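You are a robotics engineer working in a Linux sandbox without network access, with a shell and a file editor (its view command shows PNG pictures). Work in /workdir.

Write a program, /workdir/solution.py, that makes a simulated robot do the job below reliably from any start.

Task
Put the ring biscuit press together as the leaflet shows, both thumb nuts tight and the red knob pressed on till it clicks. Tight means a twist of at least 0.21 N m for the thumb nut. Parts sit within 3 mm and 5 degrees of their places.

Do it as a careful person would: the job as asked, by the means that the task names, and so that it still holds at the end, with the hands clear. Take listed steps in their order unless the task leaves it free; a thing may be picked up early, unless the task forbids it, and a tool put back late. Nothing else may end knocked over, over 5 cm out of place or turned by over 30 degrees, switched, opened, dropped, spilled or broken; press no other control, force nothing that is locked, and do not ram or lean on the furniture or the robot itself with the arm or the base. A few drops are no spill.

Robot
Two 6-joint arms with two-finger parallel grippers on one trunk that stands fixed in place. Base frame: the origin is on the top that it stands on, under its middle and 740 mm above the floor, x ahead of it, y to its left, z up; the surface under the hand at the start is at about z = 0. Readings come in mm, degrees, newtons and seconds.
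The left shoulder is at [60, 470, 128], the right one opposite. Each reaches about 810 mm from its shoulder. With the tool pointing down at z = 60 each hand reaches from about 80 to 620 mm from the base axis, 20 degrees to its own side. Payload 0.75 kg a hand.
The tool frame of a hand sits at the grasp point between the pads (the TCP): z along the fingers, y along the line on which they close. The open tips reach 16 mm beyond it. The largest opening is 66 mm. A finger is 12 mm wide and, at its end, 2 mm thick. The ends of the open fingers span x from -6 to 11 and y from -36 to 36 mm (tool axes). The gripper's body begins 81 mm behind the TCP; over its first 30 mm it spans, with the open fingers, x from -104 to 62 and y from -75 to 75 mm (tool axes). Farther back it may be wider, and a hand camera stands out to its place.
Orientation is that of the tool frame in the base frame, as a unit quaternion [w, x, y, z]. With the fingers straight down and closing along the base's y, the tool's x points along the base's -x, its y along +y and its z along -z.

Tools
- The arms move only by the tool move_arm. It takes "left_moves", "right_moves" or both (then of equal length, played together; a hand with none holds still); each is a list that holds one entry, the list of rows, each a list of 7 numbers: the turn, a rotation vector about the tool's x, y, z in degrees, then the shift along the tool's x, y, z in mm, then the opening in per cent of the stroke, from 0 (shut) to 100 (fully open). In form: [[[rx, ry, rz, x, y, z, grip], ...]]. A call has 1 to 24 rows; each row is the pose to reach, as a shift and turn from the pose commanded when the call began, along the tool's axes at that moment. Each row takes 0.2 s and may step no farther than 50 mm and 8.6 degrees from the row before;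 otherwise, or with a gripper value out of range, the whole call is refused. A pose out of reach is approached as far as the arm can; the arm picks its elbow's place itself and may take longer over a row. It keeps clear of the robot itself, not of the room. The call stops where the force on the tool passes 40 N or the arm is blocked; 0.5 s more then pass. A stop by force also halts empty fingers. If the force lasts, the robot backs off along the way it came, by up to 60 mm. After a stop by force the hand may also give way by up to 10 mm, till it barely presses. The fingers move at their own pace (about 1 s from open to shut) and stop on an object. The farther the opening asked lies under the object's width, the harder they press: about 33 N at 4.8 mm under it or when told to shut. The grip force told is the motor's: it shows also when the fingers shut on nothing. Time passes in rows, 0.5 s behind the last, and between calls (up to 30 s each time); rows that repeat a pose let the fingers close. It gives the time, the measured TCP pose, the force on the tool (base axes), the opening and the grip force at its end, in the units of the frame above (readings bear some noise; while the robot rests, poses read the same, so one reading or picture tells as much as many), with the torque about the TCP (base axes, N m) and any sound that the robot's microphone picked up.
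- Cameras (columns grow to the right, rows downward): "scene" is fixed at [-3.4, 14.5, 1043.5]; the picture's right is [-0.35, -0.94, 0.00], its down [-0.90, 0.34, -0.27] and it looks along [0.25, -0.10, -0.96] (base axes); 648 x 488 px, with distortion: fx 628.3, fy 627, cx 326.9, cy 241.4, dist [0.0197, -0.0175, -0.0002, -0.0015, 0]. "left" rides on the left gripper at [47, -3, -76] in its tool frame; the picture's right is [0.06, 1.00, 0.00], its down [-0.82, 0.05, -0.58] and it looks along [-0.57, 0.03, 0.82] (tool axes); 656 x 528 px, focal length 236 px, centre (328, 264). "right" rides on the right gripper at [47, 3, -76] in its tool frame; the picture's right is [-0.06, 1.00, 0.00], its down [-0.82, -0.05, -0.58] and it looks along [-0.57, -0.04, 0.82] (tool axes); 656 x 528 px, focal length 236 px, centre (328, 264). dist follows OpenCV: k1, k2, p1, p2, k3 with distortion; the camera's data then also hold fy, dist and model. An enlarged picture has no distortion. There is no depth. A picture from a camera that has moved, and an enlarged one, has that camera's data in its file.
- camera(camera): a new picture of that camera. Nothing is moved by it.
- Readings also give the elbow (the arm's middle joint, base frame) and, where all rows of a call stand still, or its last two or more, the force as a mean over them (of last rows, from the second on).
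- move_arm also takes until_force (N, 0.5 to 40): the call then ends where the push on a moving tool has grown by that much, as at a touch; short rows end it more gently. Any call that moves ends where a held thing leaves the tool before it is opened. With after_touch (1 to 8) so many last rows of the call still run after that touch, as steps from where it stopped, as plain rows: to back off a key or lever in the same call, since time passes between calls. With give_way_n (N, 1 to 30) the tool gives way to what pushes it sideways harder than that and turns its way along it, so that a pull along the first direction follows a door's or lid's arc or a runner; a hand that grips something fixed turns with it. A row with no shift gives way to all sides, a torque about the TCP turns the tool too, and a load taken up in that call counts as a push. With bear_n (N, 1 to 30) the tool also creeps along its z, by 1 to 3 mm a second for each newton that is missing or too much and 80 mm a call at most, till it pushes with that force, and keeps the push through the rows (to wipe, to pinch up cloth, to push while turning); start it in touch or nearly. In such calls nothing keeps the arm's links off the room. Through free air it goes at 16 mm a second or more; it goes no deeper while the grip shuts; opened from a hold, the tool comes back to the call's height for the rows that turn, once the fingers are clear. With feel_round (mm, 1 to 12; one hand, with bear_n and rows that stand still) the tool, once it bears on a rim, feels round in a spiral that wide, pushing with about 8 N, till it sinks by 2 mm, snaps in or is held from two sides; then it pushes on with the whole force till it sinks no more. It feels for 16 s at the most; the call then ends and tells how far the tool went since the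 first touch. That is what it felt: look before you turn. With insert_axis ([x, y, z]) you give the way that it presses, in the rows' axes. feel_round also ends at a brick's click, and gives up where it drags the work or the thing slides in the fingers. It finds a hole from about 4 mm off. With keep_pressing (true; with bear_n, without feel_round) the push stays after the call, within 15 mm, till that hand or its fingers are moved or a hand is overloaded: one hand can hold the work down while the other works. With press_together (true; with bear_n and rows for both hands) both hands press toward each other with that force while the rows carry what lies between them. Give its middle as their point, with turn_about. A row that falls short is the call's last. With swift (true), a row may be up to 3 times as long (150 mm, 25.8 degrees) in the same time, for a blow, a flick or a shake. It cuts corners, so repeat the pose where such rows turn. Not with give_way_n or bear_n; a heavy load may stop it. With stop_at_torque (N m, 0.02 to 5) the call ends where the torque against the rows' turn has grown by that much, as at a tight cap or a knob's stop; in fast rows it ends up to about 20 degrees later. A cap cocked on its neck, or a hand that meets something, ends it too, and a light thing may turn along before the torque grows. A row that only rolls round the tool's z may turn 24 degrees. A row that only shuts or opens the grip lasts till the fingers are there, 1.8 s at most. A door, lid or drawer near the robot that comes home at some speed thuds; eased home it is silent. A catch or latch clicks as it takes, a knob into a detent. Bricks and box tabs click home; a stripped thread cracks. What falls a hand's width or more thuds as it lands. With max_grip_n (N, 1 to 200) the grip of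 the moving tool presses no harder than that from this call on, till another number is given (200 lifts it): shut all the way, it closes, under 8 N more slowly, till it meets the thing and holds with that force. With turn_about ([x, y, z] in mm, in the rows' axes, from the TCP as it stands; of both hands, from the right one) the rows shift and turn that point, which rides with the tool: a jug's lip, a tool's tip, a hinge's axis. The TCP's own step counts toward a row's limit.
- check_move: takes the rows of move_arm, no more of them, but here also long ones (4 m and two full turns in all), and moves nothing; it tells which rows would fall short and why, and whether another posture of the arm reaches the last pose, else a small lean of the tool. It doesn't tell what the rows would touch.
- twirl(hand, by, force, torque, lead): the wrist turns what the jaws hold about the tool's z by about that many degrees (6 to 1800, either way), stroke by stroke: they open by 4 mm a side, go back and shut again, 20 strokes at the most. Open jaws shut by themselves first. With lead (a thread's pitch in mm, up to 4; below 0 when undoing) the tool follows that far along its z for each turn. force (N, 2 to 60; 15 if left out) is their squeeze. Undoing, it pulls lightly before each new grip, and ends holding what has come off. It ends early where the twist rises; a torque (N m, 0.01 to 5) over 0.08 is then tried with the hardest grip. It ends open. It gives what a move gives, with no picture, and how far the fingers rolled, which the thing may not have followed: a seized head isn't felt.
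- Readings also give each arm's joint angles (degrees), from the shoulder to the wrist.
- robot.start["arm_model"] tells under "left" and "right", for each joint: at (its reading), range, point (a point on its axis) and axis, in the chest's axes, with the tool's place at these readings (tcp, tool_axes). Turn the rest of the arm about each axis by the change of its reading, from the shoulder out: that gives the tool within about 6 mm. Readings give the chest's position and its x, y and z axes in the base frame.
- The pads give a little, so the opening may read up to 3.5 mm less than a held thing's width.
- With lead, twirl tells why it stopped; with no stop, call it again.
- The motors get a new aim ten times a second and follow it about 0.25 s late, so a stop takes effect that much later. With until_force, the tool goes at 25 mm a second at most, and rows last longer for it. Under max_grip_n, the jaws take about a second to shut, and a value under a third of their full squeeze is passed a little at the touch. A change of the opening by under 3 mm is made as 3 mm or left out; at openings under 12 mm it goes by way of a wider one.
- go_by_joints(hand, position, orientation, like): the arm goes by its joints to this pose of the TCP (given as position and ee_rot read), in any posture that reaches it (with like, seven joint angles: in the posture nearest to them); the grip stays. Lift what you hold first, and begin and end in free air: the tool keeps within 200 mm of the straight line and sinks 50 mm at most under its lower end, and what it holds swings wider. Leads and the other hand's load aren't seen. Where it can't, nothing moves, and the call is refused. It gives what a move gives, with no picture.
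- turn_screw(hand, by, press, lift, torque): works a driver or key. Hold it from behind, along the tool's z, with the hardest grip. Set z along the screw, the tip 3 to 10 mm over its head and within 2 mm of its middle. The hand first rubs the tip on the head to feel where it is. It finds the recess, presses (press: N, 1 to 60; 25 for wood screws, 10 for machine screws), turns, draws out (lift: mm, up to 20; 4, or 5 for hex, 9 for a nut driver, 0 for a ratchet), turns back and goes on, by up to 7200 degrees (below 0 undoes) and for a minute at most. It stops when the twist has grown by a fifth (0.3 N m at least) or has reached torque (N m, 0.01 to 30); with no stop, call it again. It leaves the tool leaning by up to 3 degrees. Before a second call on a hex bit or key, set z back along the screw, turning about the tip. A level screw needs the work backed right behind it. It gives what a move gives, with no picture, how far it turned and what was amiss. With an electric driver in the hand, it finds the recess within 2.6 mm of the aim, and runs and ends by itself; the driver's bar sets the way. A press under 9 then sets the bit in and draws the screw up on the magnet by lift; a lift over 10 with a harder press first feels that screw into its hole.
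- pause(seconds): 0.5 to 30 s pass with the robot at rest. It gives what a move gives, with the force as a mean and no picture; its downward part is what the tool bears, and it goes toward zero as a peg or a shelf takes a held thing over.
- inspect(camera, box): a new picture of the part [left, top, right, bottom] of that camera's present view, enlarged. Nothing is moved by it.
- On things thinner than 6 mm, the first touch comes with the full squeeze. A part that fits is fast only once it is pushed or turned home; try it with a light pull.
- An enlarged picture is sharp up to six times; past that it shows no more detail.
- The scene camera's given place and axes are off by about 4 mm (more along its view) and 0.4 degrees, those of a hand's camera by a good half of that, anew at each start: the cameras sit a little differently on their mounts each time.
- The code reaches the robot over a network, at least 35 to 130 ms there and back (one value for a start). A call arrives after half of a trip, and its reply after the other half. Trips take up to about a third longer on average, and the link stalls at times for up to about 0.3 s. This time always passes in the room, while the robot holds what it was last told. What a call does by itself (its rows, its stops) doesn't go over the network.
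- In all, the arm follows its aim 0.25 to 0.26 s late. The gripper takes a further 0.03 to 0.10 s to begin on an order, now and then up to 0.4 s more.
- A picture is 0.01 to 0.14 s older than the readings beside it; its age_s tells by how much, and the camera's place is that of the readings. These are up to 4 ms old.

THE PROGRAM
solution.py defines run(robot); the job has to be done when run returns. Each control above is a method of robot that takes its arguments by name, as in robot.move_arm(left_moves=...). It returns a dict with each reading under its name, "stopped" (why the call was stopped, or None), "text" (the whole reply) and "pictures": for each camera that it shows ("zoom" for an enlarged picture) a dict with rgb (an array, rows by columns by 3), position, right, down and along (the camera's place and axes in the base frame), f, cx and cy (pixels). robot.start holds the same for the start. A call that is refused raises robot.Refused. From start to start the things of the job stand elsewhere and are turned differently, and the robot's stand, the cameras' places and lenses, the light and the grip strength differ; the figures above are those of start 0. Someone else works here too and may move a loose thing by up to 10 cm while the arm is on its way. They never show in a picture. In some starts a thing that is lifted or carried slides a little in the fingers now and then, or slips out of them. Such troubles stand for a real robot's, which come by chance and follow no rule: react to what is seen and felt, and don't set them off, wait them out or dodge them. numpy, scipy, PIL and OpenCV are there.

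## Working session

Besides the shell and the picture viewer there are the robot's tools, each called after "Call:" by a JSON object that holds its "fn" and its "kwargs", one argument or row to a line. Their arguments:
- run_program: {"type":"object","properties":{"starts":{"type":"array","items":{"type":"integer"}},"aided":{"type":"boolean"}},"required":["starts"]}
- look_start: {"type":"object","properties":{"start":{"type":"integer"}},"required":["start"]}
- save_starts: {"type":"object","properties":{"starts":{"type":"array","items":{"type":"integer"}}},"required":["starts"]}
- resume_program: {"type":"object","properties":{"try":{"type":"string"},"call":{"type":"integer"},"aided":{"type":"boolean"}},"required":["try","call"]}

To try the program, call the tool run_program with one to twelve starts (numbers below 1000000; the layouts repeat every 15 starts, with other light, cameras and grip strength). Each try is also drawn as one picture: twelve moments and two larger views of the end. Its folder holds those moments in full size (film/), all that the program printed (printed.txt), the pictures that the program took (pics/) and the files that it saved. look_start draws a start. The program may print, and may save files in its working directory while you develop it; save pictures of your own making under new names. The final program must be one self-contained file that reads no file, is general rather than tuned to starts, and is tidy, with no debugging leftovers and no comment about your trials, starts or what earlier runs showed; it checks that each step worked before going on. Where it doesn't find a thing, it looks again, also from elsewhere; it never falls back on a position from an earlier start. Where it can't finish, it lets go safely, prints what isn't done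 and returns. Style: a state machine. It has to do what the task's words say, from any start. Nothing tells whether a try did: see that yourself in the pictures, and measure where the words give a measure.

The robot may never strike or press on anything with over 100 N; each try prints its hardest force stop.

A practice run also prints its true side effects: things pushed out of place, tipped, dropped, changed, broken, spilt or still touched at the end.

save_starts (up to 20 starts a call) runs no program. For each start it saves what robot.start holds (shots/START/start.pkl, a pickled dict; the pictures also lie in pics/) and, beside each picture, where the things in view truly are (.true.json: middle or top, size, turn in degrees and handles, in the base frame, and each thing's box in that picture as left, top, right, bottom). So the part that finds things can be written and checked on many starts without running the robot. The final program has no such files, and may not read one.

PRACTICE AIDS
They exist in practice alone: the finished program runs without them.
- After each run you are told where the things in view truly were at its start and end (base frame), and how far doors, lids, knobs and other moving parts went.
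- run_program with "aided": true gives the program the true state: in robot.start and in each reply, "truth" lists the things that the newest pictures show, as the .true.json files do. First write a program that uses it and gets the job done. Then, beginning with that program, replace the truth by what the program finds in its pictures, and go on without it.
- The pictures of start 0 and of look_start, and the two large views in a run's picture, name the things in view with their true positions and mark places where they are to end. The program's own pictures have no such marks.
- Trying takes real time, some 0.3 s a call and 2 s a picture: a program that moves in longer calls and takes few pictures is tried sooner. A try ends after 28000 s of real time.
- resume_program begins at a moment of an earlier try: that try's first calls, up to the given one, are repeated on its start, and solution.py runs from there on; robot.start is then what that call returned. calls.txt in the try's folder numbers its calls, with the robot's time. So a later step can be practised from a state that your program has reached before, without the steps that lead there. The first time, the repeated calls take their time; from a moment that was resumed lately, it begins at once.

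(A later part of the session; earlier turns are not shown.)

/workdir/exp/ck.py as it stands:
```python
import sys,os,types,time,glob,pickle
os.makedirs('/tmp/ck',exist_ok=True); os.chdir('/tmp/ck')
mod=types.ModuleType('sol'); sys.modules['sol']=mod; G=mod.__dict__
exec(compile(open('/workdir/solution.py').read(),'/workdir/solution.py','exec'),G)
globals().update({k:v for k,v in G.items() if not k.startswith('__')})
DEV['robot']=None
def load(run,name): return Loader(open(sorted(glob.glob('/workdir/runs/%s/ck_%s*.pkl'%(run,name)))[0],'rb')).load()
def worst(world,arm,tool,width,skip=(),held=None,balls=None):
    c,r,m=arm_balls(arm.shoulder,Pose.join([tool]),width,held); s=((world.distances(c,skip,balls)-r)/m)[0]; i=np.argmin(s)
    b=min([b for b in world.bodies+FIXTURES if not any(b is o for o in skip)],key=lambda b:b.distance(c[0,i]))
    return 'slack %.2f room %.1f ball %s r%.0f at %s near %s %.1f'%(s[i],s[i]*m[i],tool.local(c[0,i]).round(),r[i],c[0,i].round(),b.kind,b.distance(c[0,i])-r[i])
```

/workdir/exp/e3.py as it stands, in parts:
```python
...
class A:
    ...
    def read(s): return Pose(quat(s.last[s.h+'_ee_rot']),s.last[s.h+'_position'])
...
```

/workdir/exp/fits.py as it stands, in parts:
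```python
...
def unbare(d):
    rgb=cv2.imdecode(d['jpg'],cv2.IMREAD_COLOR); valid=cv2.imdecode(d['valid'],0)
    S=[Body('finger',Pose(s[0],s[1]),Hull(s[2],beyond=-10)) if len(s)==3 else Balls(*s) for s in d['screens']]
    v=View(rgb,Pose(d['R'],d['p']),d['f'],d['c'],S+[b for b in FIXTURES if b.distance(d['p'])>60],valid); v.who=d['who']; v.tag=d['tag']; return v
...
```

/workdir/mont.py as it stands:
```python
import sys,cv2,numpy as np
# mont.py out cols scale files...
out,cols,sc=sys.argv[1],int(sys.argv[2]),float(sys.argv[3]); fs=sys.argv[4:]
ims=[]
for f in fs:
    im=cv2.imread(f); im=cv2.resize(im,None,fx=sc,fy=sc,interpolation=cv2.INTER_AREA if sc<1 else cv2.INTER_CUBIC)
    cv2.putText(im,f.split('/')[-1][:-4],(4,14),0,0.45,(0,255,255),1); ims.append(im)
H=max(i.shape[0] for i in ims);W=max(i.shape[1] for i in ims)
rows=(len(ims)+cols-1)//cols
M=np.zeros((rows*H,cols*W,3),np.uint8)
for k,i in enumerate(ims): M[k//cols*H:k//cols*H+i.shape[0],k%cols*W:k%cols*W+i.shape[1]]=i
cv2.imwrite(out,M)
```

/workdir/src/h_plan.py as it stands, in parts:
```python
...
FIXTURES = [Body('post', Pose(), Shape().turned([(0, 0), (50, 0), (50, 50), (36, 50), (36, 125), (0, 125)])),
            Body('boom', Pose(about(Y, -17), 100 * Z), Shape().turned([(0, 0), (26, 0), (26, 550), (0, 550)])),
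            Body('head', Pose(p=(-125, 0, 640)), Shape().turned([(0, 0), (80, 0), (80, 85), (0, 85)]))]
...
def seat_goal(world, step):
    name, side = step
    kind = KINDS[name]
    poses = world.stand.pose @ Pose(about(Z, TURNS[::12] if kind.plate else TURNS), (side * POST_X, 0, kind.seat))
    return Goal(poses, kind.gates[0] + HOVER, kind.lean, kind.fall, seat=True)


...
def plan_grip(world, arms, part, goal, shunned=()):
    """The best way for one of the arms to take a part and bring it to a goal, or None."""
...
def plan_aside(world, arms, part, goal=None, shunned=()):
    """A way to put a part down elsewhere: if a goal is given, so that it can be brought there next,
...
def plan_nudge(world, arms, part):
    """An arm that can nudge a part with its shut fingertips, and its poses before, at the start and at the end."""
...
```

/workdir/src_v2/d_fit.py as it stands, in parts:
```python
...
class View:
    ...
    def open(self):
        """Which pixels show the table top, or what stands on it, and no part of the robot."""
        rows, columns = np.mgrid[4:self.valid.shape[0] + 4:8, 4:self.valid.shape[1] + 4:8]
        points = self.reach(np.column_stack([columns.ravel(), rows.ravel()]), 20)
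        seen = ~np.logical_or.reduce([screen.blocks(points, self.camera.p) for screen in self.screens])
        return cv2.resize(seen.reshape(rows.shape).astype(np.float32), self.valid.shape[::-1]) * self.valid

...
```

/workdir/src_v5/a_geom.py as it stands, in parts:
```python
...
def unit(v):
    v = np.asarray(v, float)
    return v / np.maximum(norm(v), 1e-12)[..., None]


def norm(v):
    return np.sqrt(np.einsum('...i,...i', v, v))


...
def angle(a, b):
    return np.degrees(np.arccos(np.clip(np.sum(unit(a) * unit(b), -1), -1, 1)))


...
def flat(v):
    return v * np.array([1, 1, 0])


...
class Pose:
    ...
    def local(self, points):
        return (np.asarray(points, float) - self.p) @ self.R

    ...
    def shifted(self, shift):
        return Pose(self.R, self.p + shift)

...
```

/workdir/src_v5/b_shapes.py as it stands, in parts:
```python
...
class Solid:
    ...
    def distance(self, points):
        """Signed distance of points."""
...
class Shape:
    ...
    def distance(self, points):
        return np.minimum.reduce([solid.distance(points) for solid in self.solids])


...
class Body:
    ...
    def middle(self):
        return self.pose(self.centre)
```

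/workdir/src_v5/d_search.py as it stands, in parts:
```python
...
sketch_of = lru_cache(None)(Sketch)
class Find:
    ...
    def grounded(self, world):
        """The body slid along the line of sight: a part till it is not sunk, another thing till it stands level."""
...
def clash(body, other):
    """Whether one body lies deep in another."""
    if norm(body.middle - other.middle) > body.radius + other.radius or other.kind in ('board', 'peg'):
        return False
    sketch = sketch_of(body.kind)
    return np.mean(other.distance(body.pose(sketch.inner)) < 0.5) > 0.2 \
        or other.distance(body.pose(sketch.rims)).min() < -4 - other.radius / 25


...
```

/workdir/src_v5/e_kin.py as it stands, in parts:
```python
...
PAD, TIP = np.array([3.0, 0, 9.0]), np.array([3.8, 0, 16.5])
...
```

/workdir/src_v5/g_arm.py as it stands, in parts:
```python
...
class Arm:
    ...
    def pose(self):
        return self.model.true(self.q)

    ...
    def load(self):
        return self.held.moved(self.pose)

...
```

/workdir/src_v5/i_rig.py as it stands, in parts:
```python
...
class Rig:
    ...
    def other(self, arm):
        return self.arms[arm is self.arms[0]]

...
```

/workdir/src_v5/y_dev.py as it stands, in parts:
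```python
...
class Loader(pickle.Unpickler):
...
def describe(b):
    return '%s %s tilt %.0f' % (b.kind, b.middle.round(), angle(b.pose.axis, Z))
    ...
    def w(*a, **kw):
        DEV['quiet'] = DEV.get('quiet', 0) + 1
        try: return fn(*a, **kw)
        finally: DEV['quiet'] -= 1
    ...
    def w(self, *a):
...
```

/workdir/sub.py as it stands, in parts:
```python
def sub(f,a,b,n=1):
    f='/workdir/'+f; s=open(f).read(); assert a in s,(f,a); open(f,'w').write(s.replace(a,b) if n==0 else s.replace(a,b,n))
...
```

```bash
cd /workdir; grep -v "   move\|weigh [a-x]" runs/036_start112/log.txt | cut -c1-330 | head -90
```

```text
[0 0s 0] STATE rise ('dish', 0)
[2 5s 5] STATE survey ('dish', 0)
[21 14s 49]   find stand stand [304.  29.  99.] tilt 0 q 0.73 g 7.6 scene
[21 14s 50]   fit f002_survey_stand ['left'] score 0.70 n 373 shift [11.61 -3.18 -4.81] turn [0.32 0.48 0.15] sd [0.25 1.58 1.04 0.27 0.15 0.19]
[21 14s 52]   fit f003_survey_stand ['right'] score 0.72 n 342 shift [16.34  0.82  2.01] turn [ 0.42 -0.53 -0.87] sd [0.3  2.2  1.18 0.31 0.17 0.22]
[21 14s 65]   find leaflet leaflet [570.  19. 135.] tilt 0 q 0.69 g 14.6 scene
[21 14s 80]   find board board [299. 279.   4.] tilt 0 q 0.81 g 13.4 scene
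[21 14s 96]   find board board [ 299. -227.    1.] tilt 0 q 0.82 g 12.4 scene
[21 14s 114]   find knob knob [ 315. -190.   25.] tilt 5 q 0.72 g 3.8 scene
[21 14s 140]   find cup cup [ 238. -237.   19.] tilt 0 q 0.76 g 8.4 scene
[21 14s 176]   find yoke None
[21 14s 224]   find bridge bridge [293. 285.  18.] tilt 0 q 0.82 g 10.6 scene
[21 14s 263]   find dish dish [ 237. -157.   18.] tilt 1 q 0.82 g 7.6 scene
[21 14s 313]   find plunger plunger [ 265. -336.   71.] tilt 0 q 0.78 g 8.0 right
[21 14s 341]   find sleeve sleeve [377. 352.  49.] tilt 179 q 0.84 g 6.9 left
[21 14s 368]   find sleeve sleeve [377. 294.  51.] tilt 176 q 0.80 g 4.5 scene
[21 14s 414]   find die die [ 103. -149.   16.] tilt 3 q 0.64 g 4.0 scene
[21 14s 467]   find nut nut [211. 181.  16.] tilt 4 q 0.78 g 5.4 scene
[21 14s 506]   find nut nut [291. 176.  16.] tilt 2 q 0.79 g 5.4 scene
[21 14s 548]   find barrel barrel [ 399. -222.   52.] tilt 0 q 0.70 g 6.1 scene
[21 14s 548]   world: stand [303.  29. 100.] tilt 0; knob [ 315. -190.   25.] tilt 5; cup [ 238. -237.   20.] tilt 0; bridge [293. 285.  18.] tilt 0; dish [ 237. -157.   18.] tilt 1; plunger [ 265. -337.   72.] tilt 0; sleeve [376. 353.  51.] tilt 179; sleeve [377. 294.  51.] tilt 176; die [ 103. -149.   16.] tilt 3; nut [211. 1
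[21 14s 553] STATE search ('dish', 0)
[23 50s 575]   fit f004_search_stand ['left'] score 0.82 n 140 shift [ 0.62  0.55 -0.52] turn [ 0.08 -0.06 -0.  ] sd [0.65 1.43 1.89 0.49 0.39 0.38]
[32 50s 616]   find yoke yoke [ 284. -522.    6.] tilt 2 q 0.24 g 0.2 scene
[32 50s 616]   world: stand [303.  29. 100.] tilt 0; knob [ 315. -190.   25.] tilt 5; cup [ 238. -237.   20.] tilt 0; bridge [293. 286.  17.] tilt 1; dish [ 238. -157.   18.] tilt 1; plunger [ 264. -335.   72.] tilt 0; sleeve [376. 353.  51.] tilt 180; sleeve [374. 293.  51.] tilt 180; die [ 103. -149.   16.] tilt 3; nut [211. 1
[32 50s 616] STATE search ('dish', 0)
[35 67s 631]   fit f006_search_stand ['right'] score 0.75 n 32 shift [ 0.22 -1.64 -1.15] turn [-0.13  0.09 -0.06] sd [1.51 2.83 3.52 0.59 0.57 0.57]
[35 67s 632]   fit f006_search_stand ['right'] score 0.74 n 32 shift [ 0.93 -2.21 -0.36] turn [-0.04  0.02 -0.59] sd [2.09 3.59 4.37 0.76 0.75 1.42]
[44 67s 669]   find yoke yoke [ 303. -583.    7.] tilt 1 q 0.19 g 0.2 scene
[44 67s 669]   world: stand [303.  29. 100.] tilt 0; knob [ 315. -190.   25.] tilt 5; cup [ 238. -237.   20.] tilt 0; bridge [293. 286.  17.] tilt 1; dish [ 238. -157.   18.] tilt 0; plunger [ 265. -338.   72.] tilt 0; sleeve [376. 353.  51.] tilt 180; sleeve [375. 292.  51.] tilt 180; die [ 103. -149.   16.] tilt 3; nut [211. 1
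[44 67s 670] STATE search ('dish', 0)
[47 88s 689]   fit f008_search_stand ['left'] score 0.91 n 46 shift [ 1.08 -2.51  2.  ] turn [-0.29 -0.17  0.06] sd [1.21 1.62 3.04 0.55 0.58 0.47]
[47 88s 690]   fit f008_search_stand ['left'] score 0.92 n 44 shift [ 1.59 -3.58  0.31] turn [-0.05 -0.01  0.08] sd [1.68 2.24 3.86 0.72 0.77 0.76]
[56 88s 723]   find yoke None
[56 88s 723]   world: stand [303.  29. 100.] tilt 0; knob [ 315. -190.   25.] tilt 5; cup [ 238. -237.   20.] tilt 0; bridge [293. 286.  17.] tilt 1; dish [ 238. -157.   17.] tilt 0; plunger [ 264. -335.   72.] tilt 0; sleeve [377. 352.  51.] tilt 178; sleeve [376. 291.  51.] tilt 179; die [ 103. -149.   16.] tilt 3; nut [211. 1
[56 88s 724] STATE search ('dish', 0)
[59 109s 742]   fit f010_search_stand ['right'] score 0.00 n 0 shift [0. 0. 0.] turn [0. 0. 0.] sd None
[59 109s 743]   fit f010_search_stand ['right'] score 0.00 n 0 shift [0. 0. 0.] turn [0. 0. 0.] sd None
[68 109s 770]   find yoke None
[68 109s 770]   world: stand [303.  29. 100.] tilt 0; knob [ 315. -190.   25.] tilt 5; cup [ 238. -237.   20.] tilt 0; bridge [293. 286.  16.] tilt 1; dish [ 238. -157.   17.] tilt 0; plunger [ 264. -335.   72.] tilt 0; sleeve [376. 353.  51.] tilt 180; sleeve [375. 292.  51.] tilt 180; die [ 103. -149.   16.] tilt 3; nut [211. 
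[68 109s 771] STATE search ('dish', 0)
[71 129s 791]   fit f012_search_stand ['left'] score 0.85 n 275 shift [-0.16  2.09 -0.61] turn [ 0.16 -0.12  0.02] sd [0.23 0.62 0.94 0.32 0.16 0.14]
[80 129s 823]   find yoke yoke [262. 330.  13.] tilt 1 q 0.22 g 1.0 left
[80 129s 823]   world: stand [303.  29. 100.] tilt 0; knob [ 315. -190.   25.] tilt 5; cup [ 238. -237.   20.] tilt 0; bridge [293. 286.  16.] tilt 1; dish [ 238. -157.   17.] tilt 0; plunger [ 264. -335.   72.] tilt 0; sleeve [376. 353.  51.] tilt 180; sleeve [375. 292.  51.] tilt 180; die [ 103. -149.   16.] tilt 3; nut [211. 
[80 129s 824] STATE search ('dish', 0)
[80 129s 824] STATE choose ('dish', 0)
[80 129s 832]   plan dish [ 238. -157.   17.] tilt 0 right seat cost 2.0 pad [ 0.  0. 17.] lean 52 pick q [ 84.  28. 107. -45.  81. 141.] put q [ 81.  41.  79. -60.  64. 109.] at [303.12  29.25  19.  ]
[80 129s 832] STATE reach ('dish', 0)
[82 152s 851] STATE inspect_part ('dish', 0)
[84 152s 856]   fit f015_inspect_part_dish ['right'] score 0.68 n 555 shift [ 3.7  -2.82  0.6 ] turn [-0.53 -0.18 -0.  ] sd [0.13 0.1  0.06 0.1  0.1  5.  ]
[84 152s 858]   find dish dish [ 242. -160.   18.] tilt 2 q 0.70 g 3.0 right
[84 152s 858] STATE grasp ('dish', 0)
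[89 160s 868] STATE lift ('dish', 0)
[90 163s 871] STATE check_hold ('dish', 0)
[91 163s 874]   fit f016_check_hold_dish ['right'] score 0.74 n 380 shift [ 0.39 -0.36  0.14] turn [ 0.14  0.32 -0.01] sd [0.13 0.11 0.04 0.11 0.15 5.  ]
[91 163s 874]   fit f016_check_hold_dish ['right'] score 0.74 n 379 shift [ 0.45 -0.21  7.13] turn [ 0.14  0.32 -0.01] sd [0.13 0.11 0.04 0.11 0.13 3.  ]
[91 163s 874]   in hand: pad [-0.28  0.08 16.61] axis [-0.8 -0.  -0.6]
[91 163s 874] STATE carry ('dish', 0)
[93 172s 889] STATE align ('dish', 0)
[95 172s 894]   fit f017_align_stand ['right'] score 0.76 n 360 shift [ 4.7  -3.82  1.65] turn [-0.11 -0.03 -0.36] sd [0.22 0.2  0.09 0.08 0.17 0.22]
[95 172s 896]   fit f018_align_stand ['left'] score 0.72 n 433 shift [-1.3  -1.65  1.06] turn [-0.14  0.13 -0.3 ] sd [0.11 0.38 0.2  0.12 0.08 0.12]
[95 172s 898]   fit f017_align_dish ['right', 'left'] score 0.80 n 242 shift [ 0.16 -0.03 -0.22] turn [ 0.02 -0.08 -0.  ] sd [0.17 0.17 0.09 0.33 0.28 5.  ]
[95 172s 901]   fit f017_align_dish ['right', 'left'] score 0.80 n 242 shift [ 0.17 -0.04  6.77] turn [ 0.02 -0.07 -0.  ] sd [0.18 0.18 0.09 0.33 0.28 3.  ]
[95 172s 902]   in hand: pad [-0.44  0.11 16.83] axis [-0.8 -0.  -0.6]
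[95 172s 902] STATE insert ('dish', 0)
[99 179s 912]   gate 4 offset [0. 0. 0.] height -0.6 True
[101 182s 915] STATE verify ('dish', 0)
[103 182s 918]   fit f019_verify_stand ['right'] score 0.80 n 441 shift [-0.44  0.23  0.16] turn [ 0.02 -0.25  0.05] sd [0.14 0.12 0.1  0.06 0.11 0.11]
[103 182s 919]   fit f020_verify_stand ['left'] score 0.78 n 443 shift [ 0.03 -0.07  0.19] turn [ 0.01 -0.06 -0.03] sd [0.11 0.37 0.19 0.12 0.07 0.11]
[103 182s 919]   fit f019_verify_dish ['right', 'left'] score 0.77 n 226 shift [ 0.65  0.52 -0.25] turn [-0.37  0.04  0.  ] sd [0.19 0.24 0.14 0.42 0.38 1.5 ]
[103 182s 920]   placed [-0.45  0.65 18.75] tilt 0.4
[103 182s 920] STATE choose ('dish', 0)
[103 182s 920] STATE tick_off ('dish', 0)
[103 182s 920] STATE choose ('dish', 0)
[103 182s 922]   plan yoke [262. 330.  14.] tilt 1 left seat cost 5.8 pad [16.   0.  10.3] lean 0 pick q [-39.  -8. 141.   1.  46. 110.] put q [ -60.   28.   75.    0.   77. -152.] at [303.12  29.25  75.  ]
[103 182s 922] STATE reach ('yoke', 0)
[104 190s 930] STATE inspect_part ('yoke', 0)
[106 190s 938]   fit f022_inspect_part_yoke ['left'] score 0.32 n 286 shift [-0.47 -0.96 -3.11] turn [ 0.13  0.72 -0.14] sd [0.39 0.31 0.9  0.75 0.71 0.18]
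[106 190s 938]   weigh yoke [262. 329.  11.] tilt 0 q 0.22 g -0.1
[106 190s 942]   find yoke None
[106 190s 942] TROUBLE inspect_part the yoke is not where it seemed to be
[106 190s 942] STATE recover ('yoke', 0)
[106 190s 942] STATE survey ('yoke', 0)
[126 205s 1000]   fit f023_survey_stand ['scene'] score 0.75 n 688 shift [ 0.12 -0.32  0.36] turn [ 0.18  0.18 -0.16] sd [0.53 0.33 1.46 0.1  0.11 0.15]
[126 205s 1001]   fit f024_survey_stand ['left'] score 0.73 n 402 shift [ 1.07 -1.15 -0.03] turn [-0.08 -0.    0.01] sd [0.21 1.22 0.82 0.23 0.14 0.17]
[126 205s 1002]   fit f025_survey_stand ['right'] score 0.73 n 361 shift [ 0.42  0.4  -0.07] turn [ 0.   -0.13 -0.  ] sd [0.24 1.62 0.89 0.27 0.16 0.2 ]
[126 205s 1021]   find yoke yoke [ 354. -514.    9.] tilt 2 q 0.11 g 0.5 right
[126 205s 1021]   world: stand [303.  29. 100.] tilt 0; dish [304.  30.  28.] tilt 0; knob [ 315. -190.   25.] tilt 5; cup [ 238. -237.   20.] tilt 0; bridge [293. 286.  16.] tilt 1; plunger [ 265. -335.   72.] tilt 0; sleeve [376. 353.  51.] tilt 180; sleeve [375. 292.  51.] tilt 180; die [ 103. -149.   16.] tilt 2; nut [211. 1
[126 205s 1022] STATE audit ('yoke', 0)
[128 205s 1041]   fit f026_audit_stand ['left'] score 0.75 n 670 shift [-0.   -0.3  -0.13] turn [-0.05  0.05 -0.06] sd [0.07 0.59 0.4  0.11 0.05 0.06]
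```

```bash
cd /workdir && ls runs/036_start112/*.jpg | head -30; python mont.py m.png 2 0.6 runs/036_start112/f*inspect_part_yoke.jpg $(ls runs/036_start112/stock_*.jpg | head -3)
```

```text
runs/036_start112/f002_survey_stand.jpg
runs/036_start112/f003_survey_stand.jpg
runs/036_start112/f004_search_stand.jpg
runs/036_start112/f006_search_stand.jpg
runs/036_start112/f008_search_stand.jpg
runs/036_start112/f010_search_stand.jpg
runs/036_start112/f012_search_stand.jpg
runs/036_start112/f015_inspect_part_dish.jpg
runs/036_start112/f016_check_hold_dish.jpg
runs/036_start112/f017_align_dish.jpg
runs/036_start112/f017_align_stand.jpg
runs/036_start112/f018_align_stand.jpg
runs/036_start112/f019_verify_dish.jpg
runs/036_start112/f019_verify_stand.jpg
runs/036_start112/f020_verify_stand.jpg
runs/036_start112/f022_inspect_part_yoke.jpg
runs/036_start112/f023_survey_stand.jpg
runs/036_start112/f024_survey_stand.jpg
runs/036_start112/f025_survey_stand.jpg
runs/036_start112/f026_audit_dish.jpg
runs/036_start112/f026_audit_stand.jpg
runs/036_start112/f027_audit_stand.jpg
runs/036_start112/f028_audit_stand.jpg
runs/036_start112/f028_audit_yoke.jpg
runs/036_start112/f029_audit_stand.jpg
runs/036_start112/f030_search_stand.jpg
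runs/036_start112/f032_search_stand.jpg
runs/036_start112/f034_search_stand.jpg
runs/036_start112/f036_search_stand.jpg
runs/036_start112/f038_search_stand.jpg
```

View /workdir/m.png

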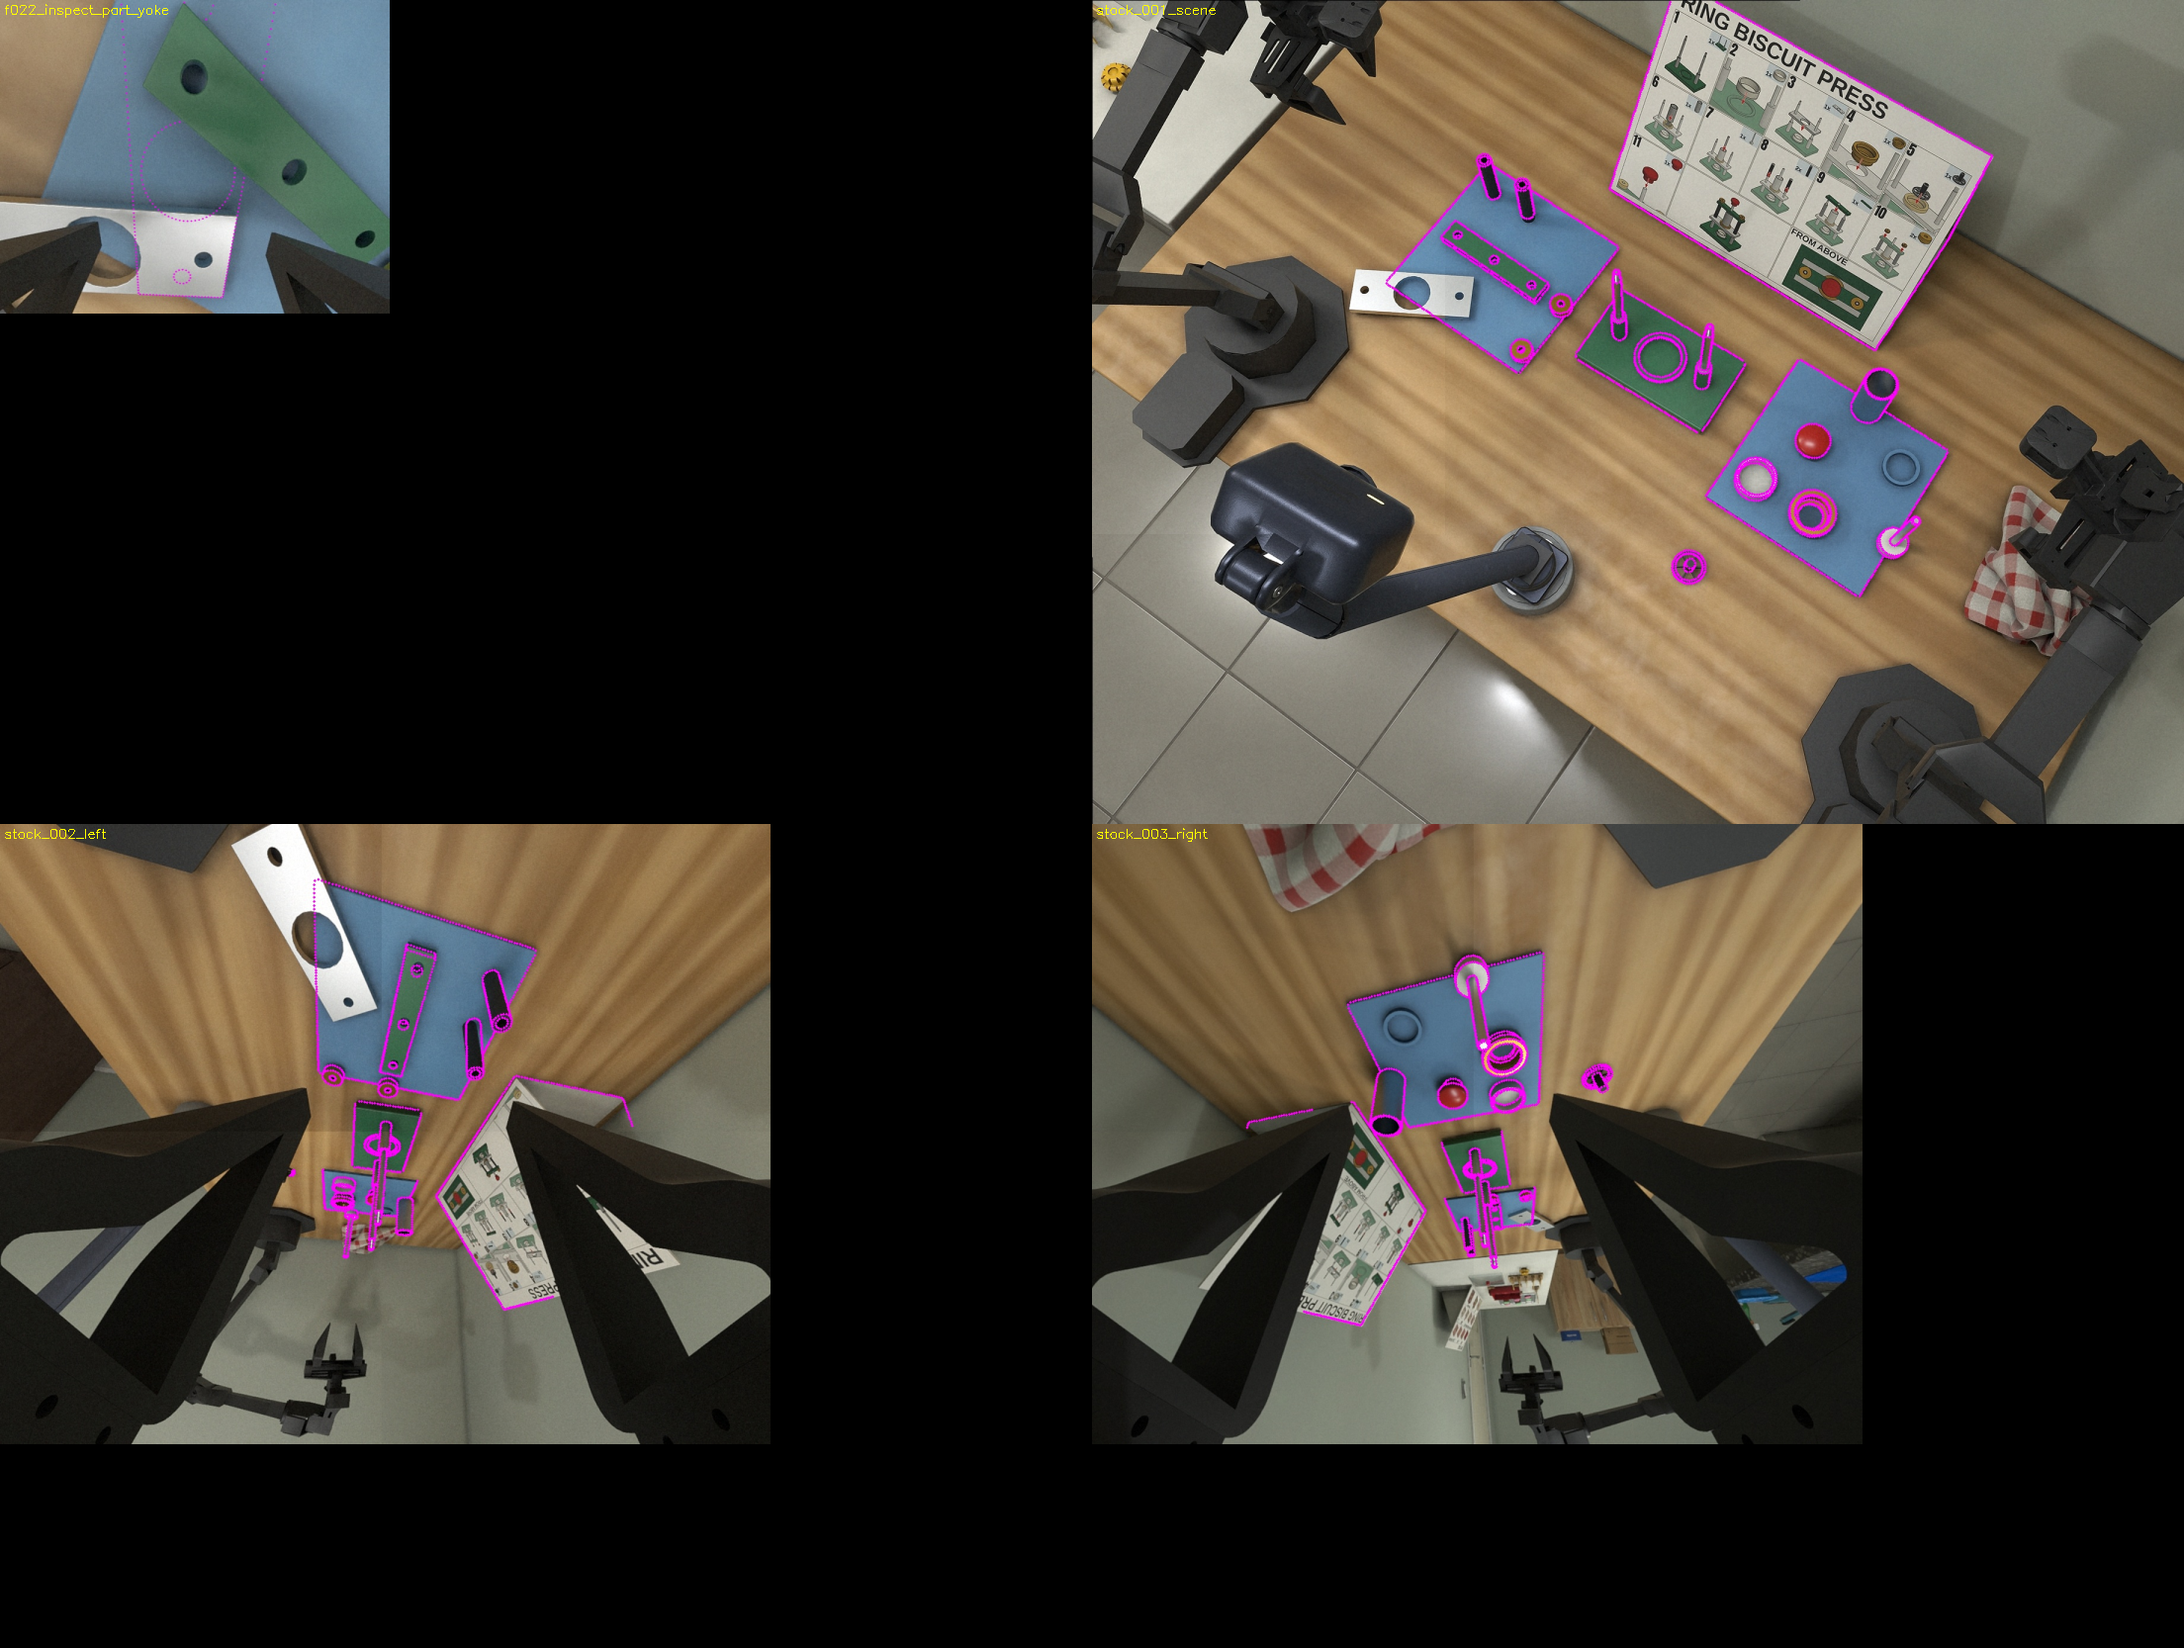

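```bash
cd /workdir && export OMP_NUM_THREADS=1 OPENBLAS_NUM_THREADS=1; cat exp/fits.py | head -40; cat exp/t_stock.py; ls runs/036_start112/ck_* | head -5
```

```text
# helpers to replay saved fits
exec(open('/workdir/exp/ck.py').read())
G['DEV']['quiet']=1
def unbare(d):
    rgb=cv2.imdecode(d['jpg'],cv2.IMREAD_COLOR); valid=cv2.imdecode(d['valid'],0)
    S=[Body('finger',Pose(s[0],s[1]),Hull(s[2],beyond=-10)) if len(s)==3 else Balls(*s) for s in d['screens']]
    v=View(rgb,Pose(d['R'],d['p']),d['f'],d['c'],S+[b for b in FIXTURES if b.distance(d['p'])>60],valid); v.who=d['who']; v.tag=d['tag']; return v
def loadfit(path):
    d=pickle.load(open(path,'rb')); mk=lambda B:[Body(k,Pose(R,p)) for k,R,p in B]
    V=[unbare(v) for v in d['views']]; B=mk(d['bodies']); O=mk(d['others'])
    if any(o.kind=='stand' for o in O) is False: pass
    return types.SimpleNamespace(views=V,bodies=B,others=O,motion=Pose(*d['motion']),score=d['score'],a=d['a'])
def world_of(O):
    w=World()
    for i,b in enumerate(O):
        if b.kind=='stand': w.stand=b
        elif b.kind not in KINDS: w.others.append(b)
        elif w.stand and w.on_stand(b) and angle(b.pose.axis,Z)<4 and abs(b.pose.p[2]-KINDS[b.kind].seat)<9: w.placed[(b.kind,i)]=b
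        else: w.loose.append(b)
    return w
# first survey of saved runs -> worlds2/, compared with truth
exec(open('/workdir/exp/fits.py').read())
import json,re
os.makedirs('/workdir/worlds2',exist_ok=True)
def truths(n):
    t=sum([(lambda t:t['things'] if isinstance(t,dict) else t)(json.load(open(f))) for f in glob.glob(f'/workdir/shots/{n%15}/pics/*.true.json')],[])
    return [x for x in t if x['name'] in NAMES]
def views(r):
    fs=sorted(glob.glob(r+'/stock_*.pkl'))[:3]
    return [unbare(pickle.load(open(f,'rb'))) for f in fs]
if __name__=='__main__':
  for r in sys.argv[1:]:
    r=glob.glob('/workdir/runs/0*_start'+r)[-1] if '_' not in r else '/workdir/runs/'+r
    n=int(r.split('start')[1]); V=views(r); T=truths(n); t0=time.process_time()
    if len(V)<3: continue
    w=World(); f=find(V[:1],'stand',w); w.stand=f.grounded(w)
    j=Job.__new__(Job); j.world=w; G['_take_stock'](j,V)
    ts=[x for x in T if 'stand' in x['name']]; off=flat(w.stand.middle-ts[0]['centre']) if ts else 0*Z
    out=[]
    for b in w.bodies[0:]:
        if b.kind=='stand': continue
        t=min([x for x in T if NAMES[x['name']]==b.kind],key=lambda t:norm(t['centre']-b.middle),default=None)
        if t is None: out.append(describe(b)+' ?'); continue
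        e=norm(b.middle-off-t['centre']); tl,tt=angle(b.pose.axis,Z),t.get('tilt',0)
        if b.kind in KINDS and KINDS[b.kind].reversible: tl,tt=min(tl,180-tl),min(tt,180-tt)
        if e>11 or abs(tl-tt)>12 or b.kind=='leaflet': out.append('%s e%.0f t%.0f/%.0f'%(b.kind,e,tl,tt))
    print(n,n%15,'%.0fs'%(time.process_time()-t0),out,'missing',[k for k,_ in STOCK if j.missing(k)],flush=True)
    pickle.dump([(b.kind,b.pose.R,b.pose.p) for b in w.bodies],open('/workdir/worlds2/%s.pkl'%os.path.basename(r),'wb'))
runs/036_start112/ck_002_survey.pkl
runs/036_start112/ck_080_choose.pkl
runs/036_start112/ck_091_carry.pkl
runs/036_start112/ck_093_align.pkl
runs/036_start112/ck_103_choose.pkl
```

```bash
cd /workdir && export OMP_NUM_THREADS=1 OPENBLAS_NUM_THREADS=1; cat > exp/t_112.py <<'E'
exec(open('/workdir/exp/fits.py').read())
j=load('036_start112','103_choose'); w=j.world; arms=j.rig.arms
w.loose=[b for b in w.loose if b.kind!='yoke']
V=[unbare(pickle.load(open(f,'rb'))) for f in sorted(glob.glob('/workdir/runs/036_start112/stock_*.pkl'))[:3]]
_clash=G['clash']
def loud(body,other):
    c=_clash(body,other)
    if c and other.kind=='foot' and norm(body.middle-[197,347,13])<10: print('  clash with foot',body.middle.round(),other.distance(body.pose(sketch_of('yoke').rims)).min().round(1))
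    return c
G['clash']=loud
f=G['_find'](V,'yoke',w); print(f and (describe(f.body),f.quality,f.gain))
if not f or f.quality<0.5:
    G['clash']=lambda b,o: o.kind!='foot' and _clash(b,o)
    f=G['_find'](V,'yoke',w); print('without foot:',f and (describe(f.body),f.quality,f.gain))
b=f.grounded(w); w.loose.append(b); t=time.time()
g=plan_grip(w,arms,b,seat_goal(w,('yoke',0)))
print('grip',g and (g.arm.side,g.cost,g.in_hand.local(PAD),angle(g.in_hand.axis,-Z)),time.time()-t)
if not g:
    g=plan_aside(w,arms,b,seat_goal(w,('yoke',0))); print('aside',g and g.cost,time.time()-t)
n=plan_nudge(w,arms,b); print('nudge',n and (n[0].side,n[2].p,n[3].p))
E
time python exp/t_112.py
```

```text
  clash with foot [195. 348.  15.] -12.6
  clash with foot [195. 348.  13.] -12.8
  clash with foot [195. 353.  13.] -16.7
('yoke [ 300. -599.   10.] tilt 5', np.float64(0.3710466747068466), np.float64(0.2543925158588392))
without foot: ('yoke [195. 347.  14.] tilt 1', np.float64(0.7837148848041195), np.float64(11.881544736306363))
grip ('left', np.float64(5.148412365736783), array([ 8.  ,  0.  , 10.73]), np.float64(7.500000000000013)) 0.8586421012878418
nudge ('left', array([210.17, 403.85,  30.15]), array([187.91, 320.78,  30.15]))
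real	0m9.505s
user	0m9.114s
sys	0m0.652s
```

```bash
cd /workdir && export OMP_NUM_THREADS=1 OPENBLAS_NUM_THREADS=1; python - <<'E'
from sub import *
sub('src/d_search.py','''    """Whether one body lies deep in another."""
    if norm(body.middle - other.middle) > body.radius + other.radius or other.kind in ('board', 'peg'):
        return False
    sketch = sketch_of(body.kind)
    return np.mean(other.distance(body.pose(sketch.inner)) < 0.5) > 0.2 \\
        or other.distance(body.pose(sketch.rims)).min() < -4 - other.radius / 25
''','''    """Whether one body lies deep in another. A camera's error may make it seem nearer to the robot than it is."""
    if norm(body.middle - other.middle) > body.radius + other.radius or other.kind in ('board', 'peg'):
        return False
    sketch, pose = sketch_of(body.kind), body.pose
    if other in FIXTURES:
        pose = pose.shifted(22 * unit(flat(body.middle - other.middle)))
    return np.mean(other.distance(pose(sketch.inner)) < 0.5) > 0.2 \\
        or other.distance(pose(sketch.rims)).min() < -4 - other.radius / 25
''')
E
./build.sh dev; (timeout 420 python exp/t_stock.py 036_start112 036_start110 036_start117 036_start121 036_start124 036_start111 > /tmp/s0.txt 2>&1 &  timeout 420 python exp/t_stock.py 036_start115 036_start116 036_start118 036_start119 036_start120 036_start122 > /tmp/s1.txt 2>&1 ; wait) & 
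cat exp/margins.py | head -40; for d in runs/036*; do echo $d $(grep -c "STATE back_out" $d/log.txt) $(grep -c "STATE search" $d/log.txt) $(grep -c "ASIDE" $d/log.txt) $(grep -c STOPPED $d/log.txt) $(grep "find stand" $d/log.txt | head -1 | cut -d' ' -f6-); done; wait; cat /tmp/s0.txt /tmp/s1.txt
```

```text
import re,glob,collections,numpy as np,sys
S=collections.defaultdict(lambda: collections.defaultdict(float))
for d in sum([glob.glob(a) for a in sys.argv[1:]],[]):
    for l in open(d+'/log.txt'):
        m=re.search(r'fit (f\d+)_(inspect_part|check_hold|align|verify|check_nut|put_down)_(\w+) .*score ([\d.]+) n (\d+)',l)
        if m: 
            k=(d.split('/')[-1],m[1]); S[(m[2],m[3])][k]=max(S[(m[2],m[3])][k],float(m[4]))
for k in sorted(S):
    v=sorted(S[k].items(),key=lambda kv:kv[1]); a=np.array([x[1] for x in v])
    print('%-13s %-8s n %3d med %.2f'%(*k,len(a),np.median(a)),' '.join('%.2f(%s/%s)'%(s,n[0][9:],n[1]) for n,s in v[:5]))
runs/036_start110 0 2 0 0 find stand stand [307. 69. 100.] tilt 0 q 0.74 g 7.7 scene
runs/036_start111 1 1 0 0 find stand stand [312. 58. 97.] tilt 0 q 0.74 g 6.9 scene
runs/036_start112 0 80 0 0 find stand stand [304. 29. 99.] tilt 0 q 0.73 g 7.6 scene
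runs/036_start115 3 1 1 0 find stand stand [319. 56. 96.] tilt 0 q 0.75 g 7.9 scene
runs/036_start116 2 1 0 0 find stand stand [258. 29. 97.] tilt 0 q 0.74 g 7.7 scene
runs/036_start117 2 1 0 0 find stand stand [265. 8. 99.] tilt 0 q 0.75 g 7.9 scene
runs/036_start118 3 1 0 0 find stand stand [353. 69. 96.] tilt 0 q 0.71 g 7.2 scene
runs/036_start119 3 1 0 0 find stand stand [306. 21. 99.] tilt 0 q 0.72 g 7.4 scene
runs/036_start120 3 1 1 0 find stand stand [345. -22. 98.] tilt 0 q 0.67 g 6.6 scene
runs/036_start121 3 1 0 0 find stand stand [260. -41. 99.] tilt 0 q 0.73 g 7.6 scene
runs/036_start122 2 1 1 0 find stand stand [314. -12. 98.] tilt 0 q 0.66 g 6.7 scene
runs/036_start124 3 1 0 0 find stand stand [247. -34. 93.] tilt 0 q 0.73 g 7.7 scene
112 7 67s ['leaflet e1 t0/0'] missing []
110 5 54s ['leaflet e1 t0/0'] missing []
117 12 48s ['leaflet e2 t0/0'] missing []
121 1 56s ['leaflet [533. -24. 132.] tilt 0 ?'] missing []
124 4 65s ['barrel e14 t90/88', 'leaflet [511.   1. 132.] tilt 0 ?'] missing []
111 6 55s ['leaflet e69 t0/0'] missing []
115 10 66s ['leaflet e3 t0/0'] missing []
116 11 57s ['bridge e20 t87/5', 'die e21 t26/19', 'leaflet e5 t0/0'] missing []
118 13 47s ['leaflet e2 t0/0'] missing ['barrel']
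119 14 58s ['leaflet e1 t0/0'] missing []
120 0 65s ['leaflet e3 t0/0'] missing []
122 2 53s ['leaflet e2 t0/0'] missing []
```

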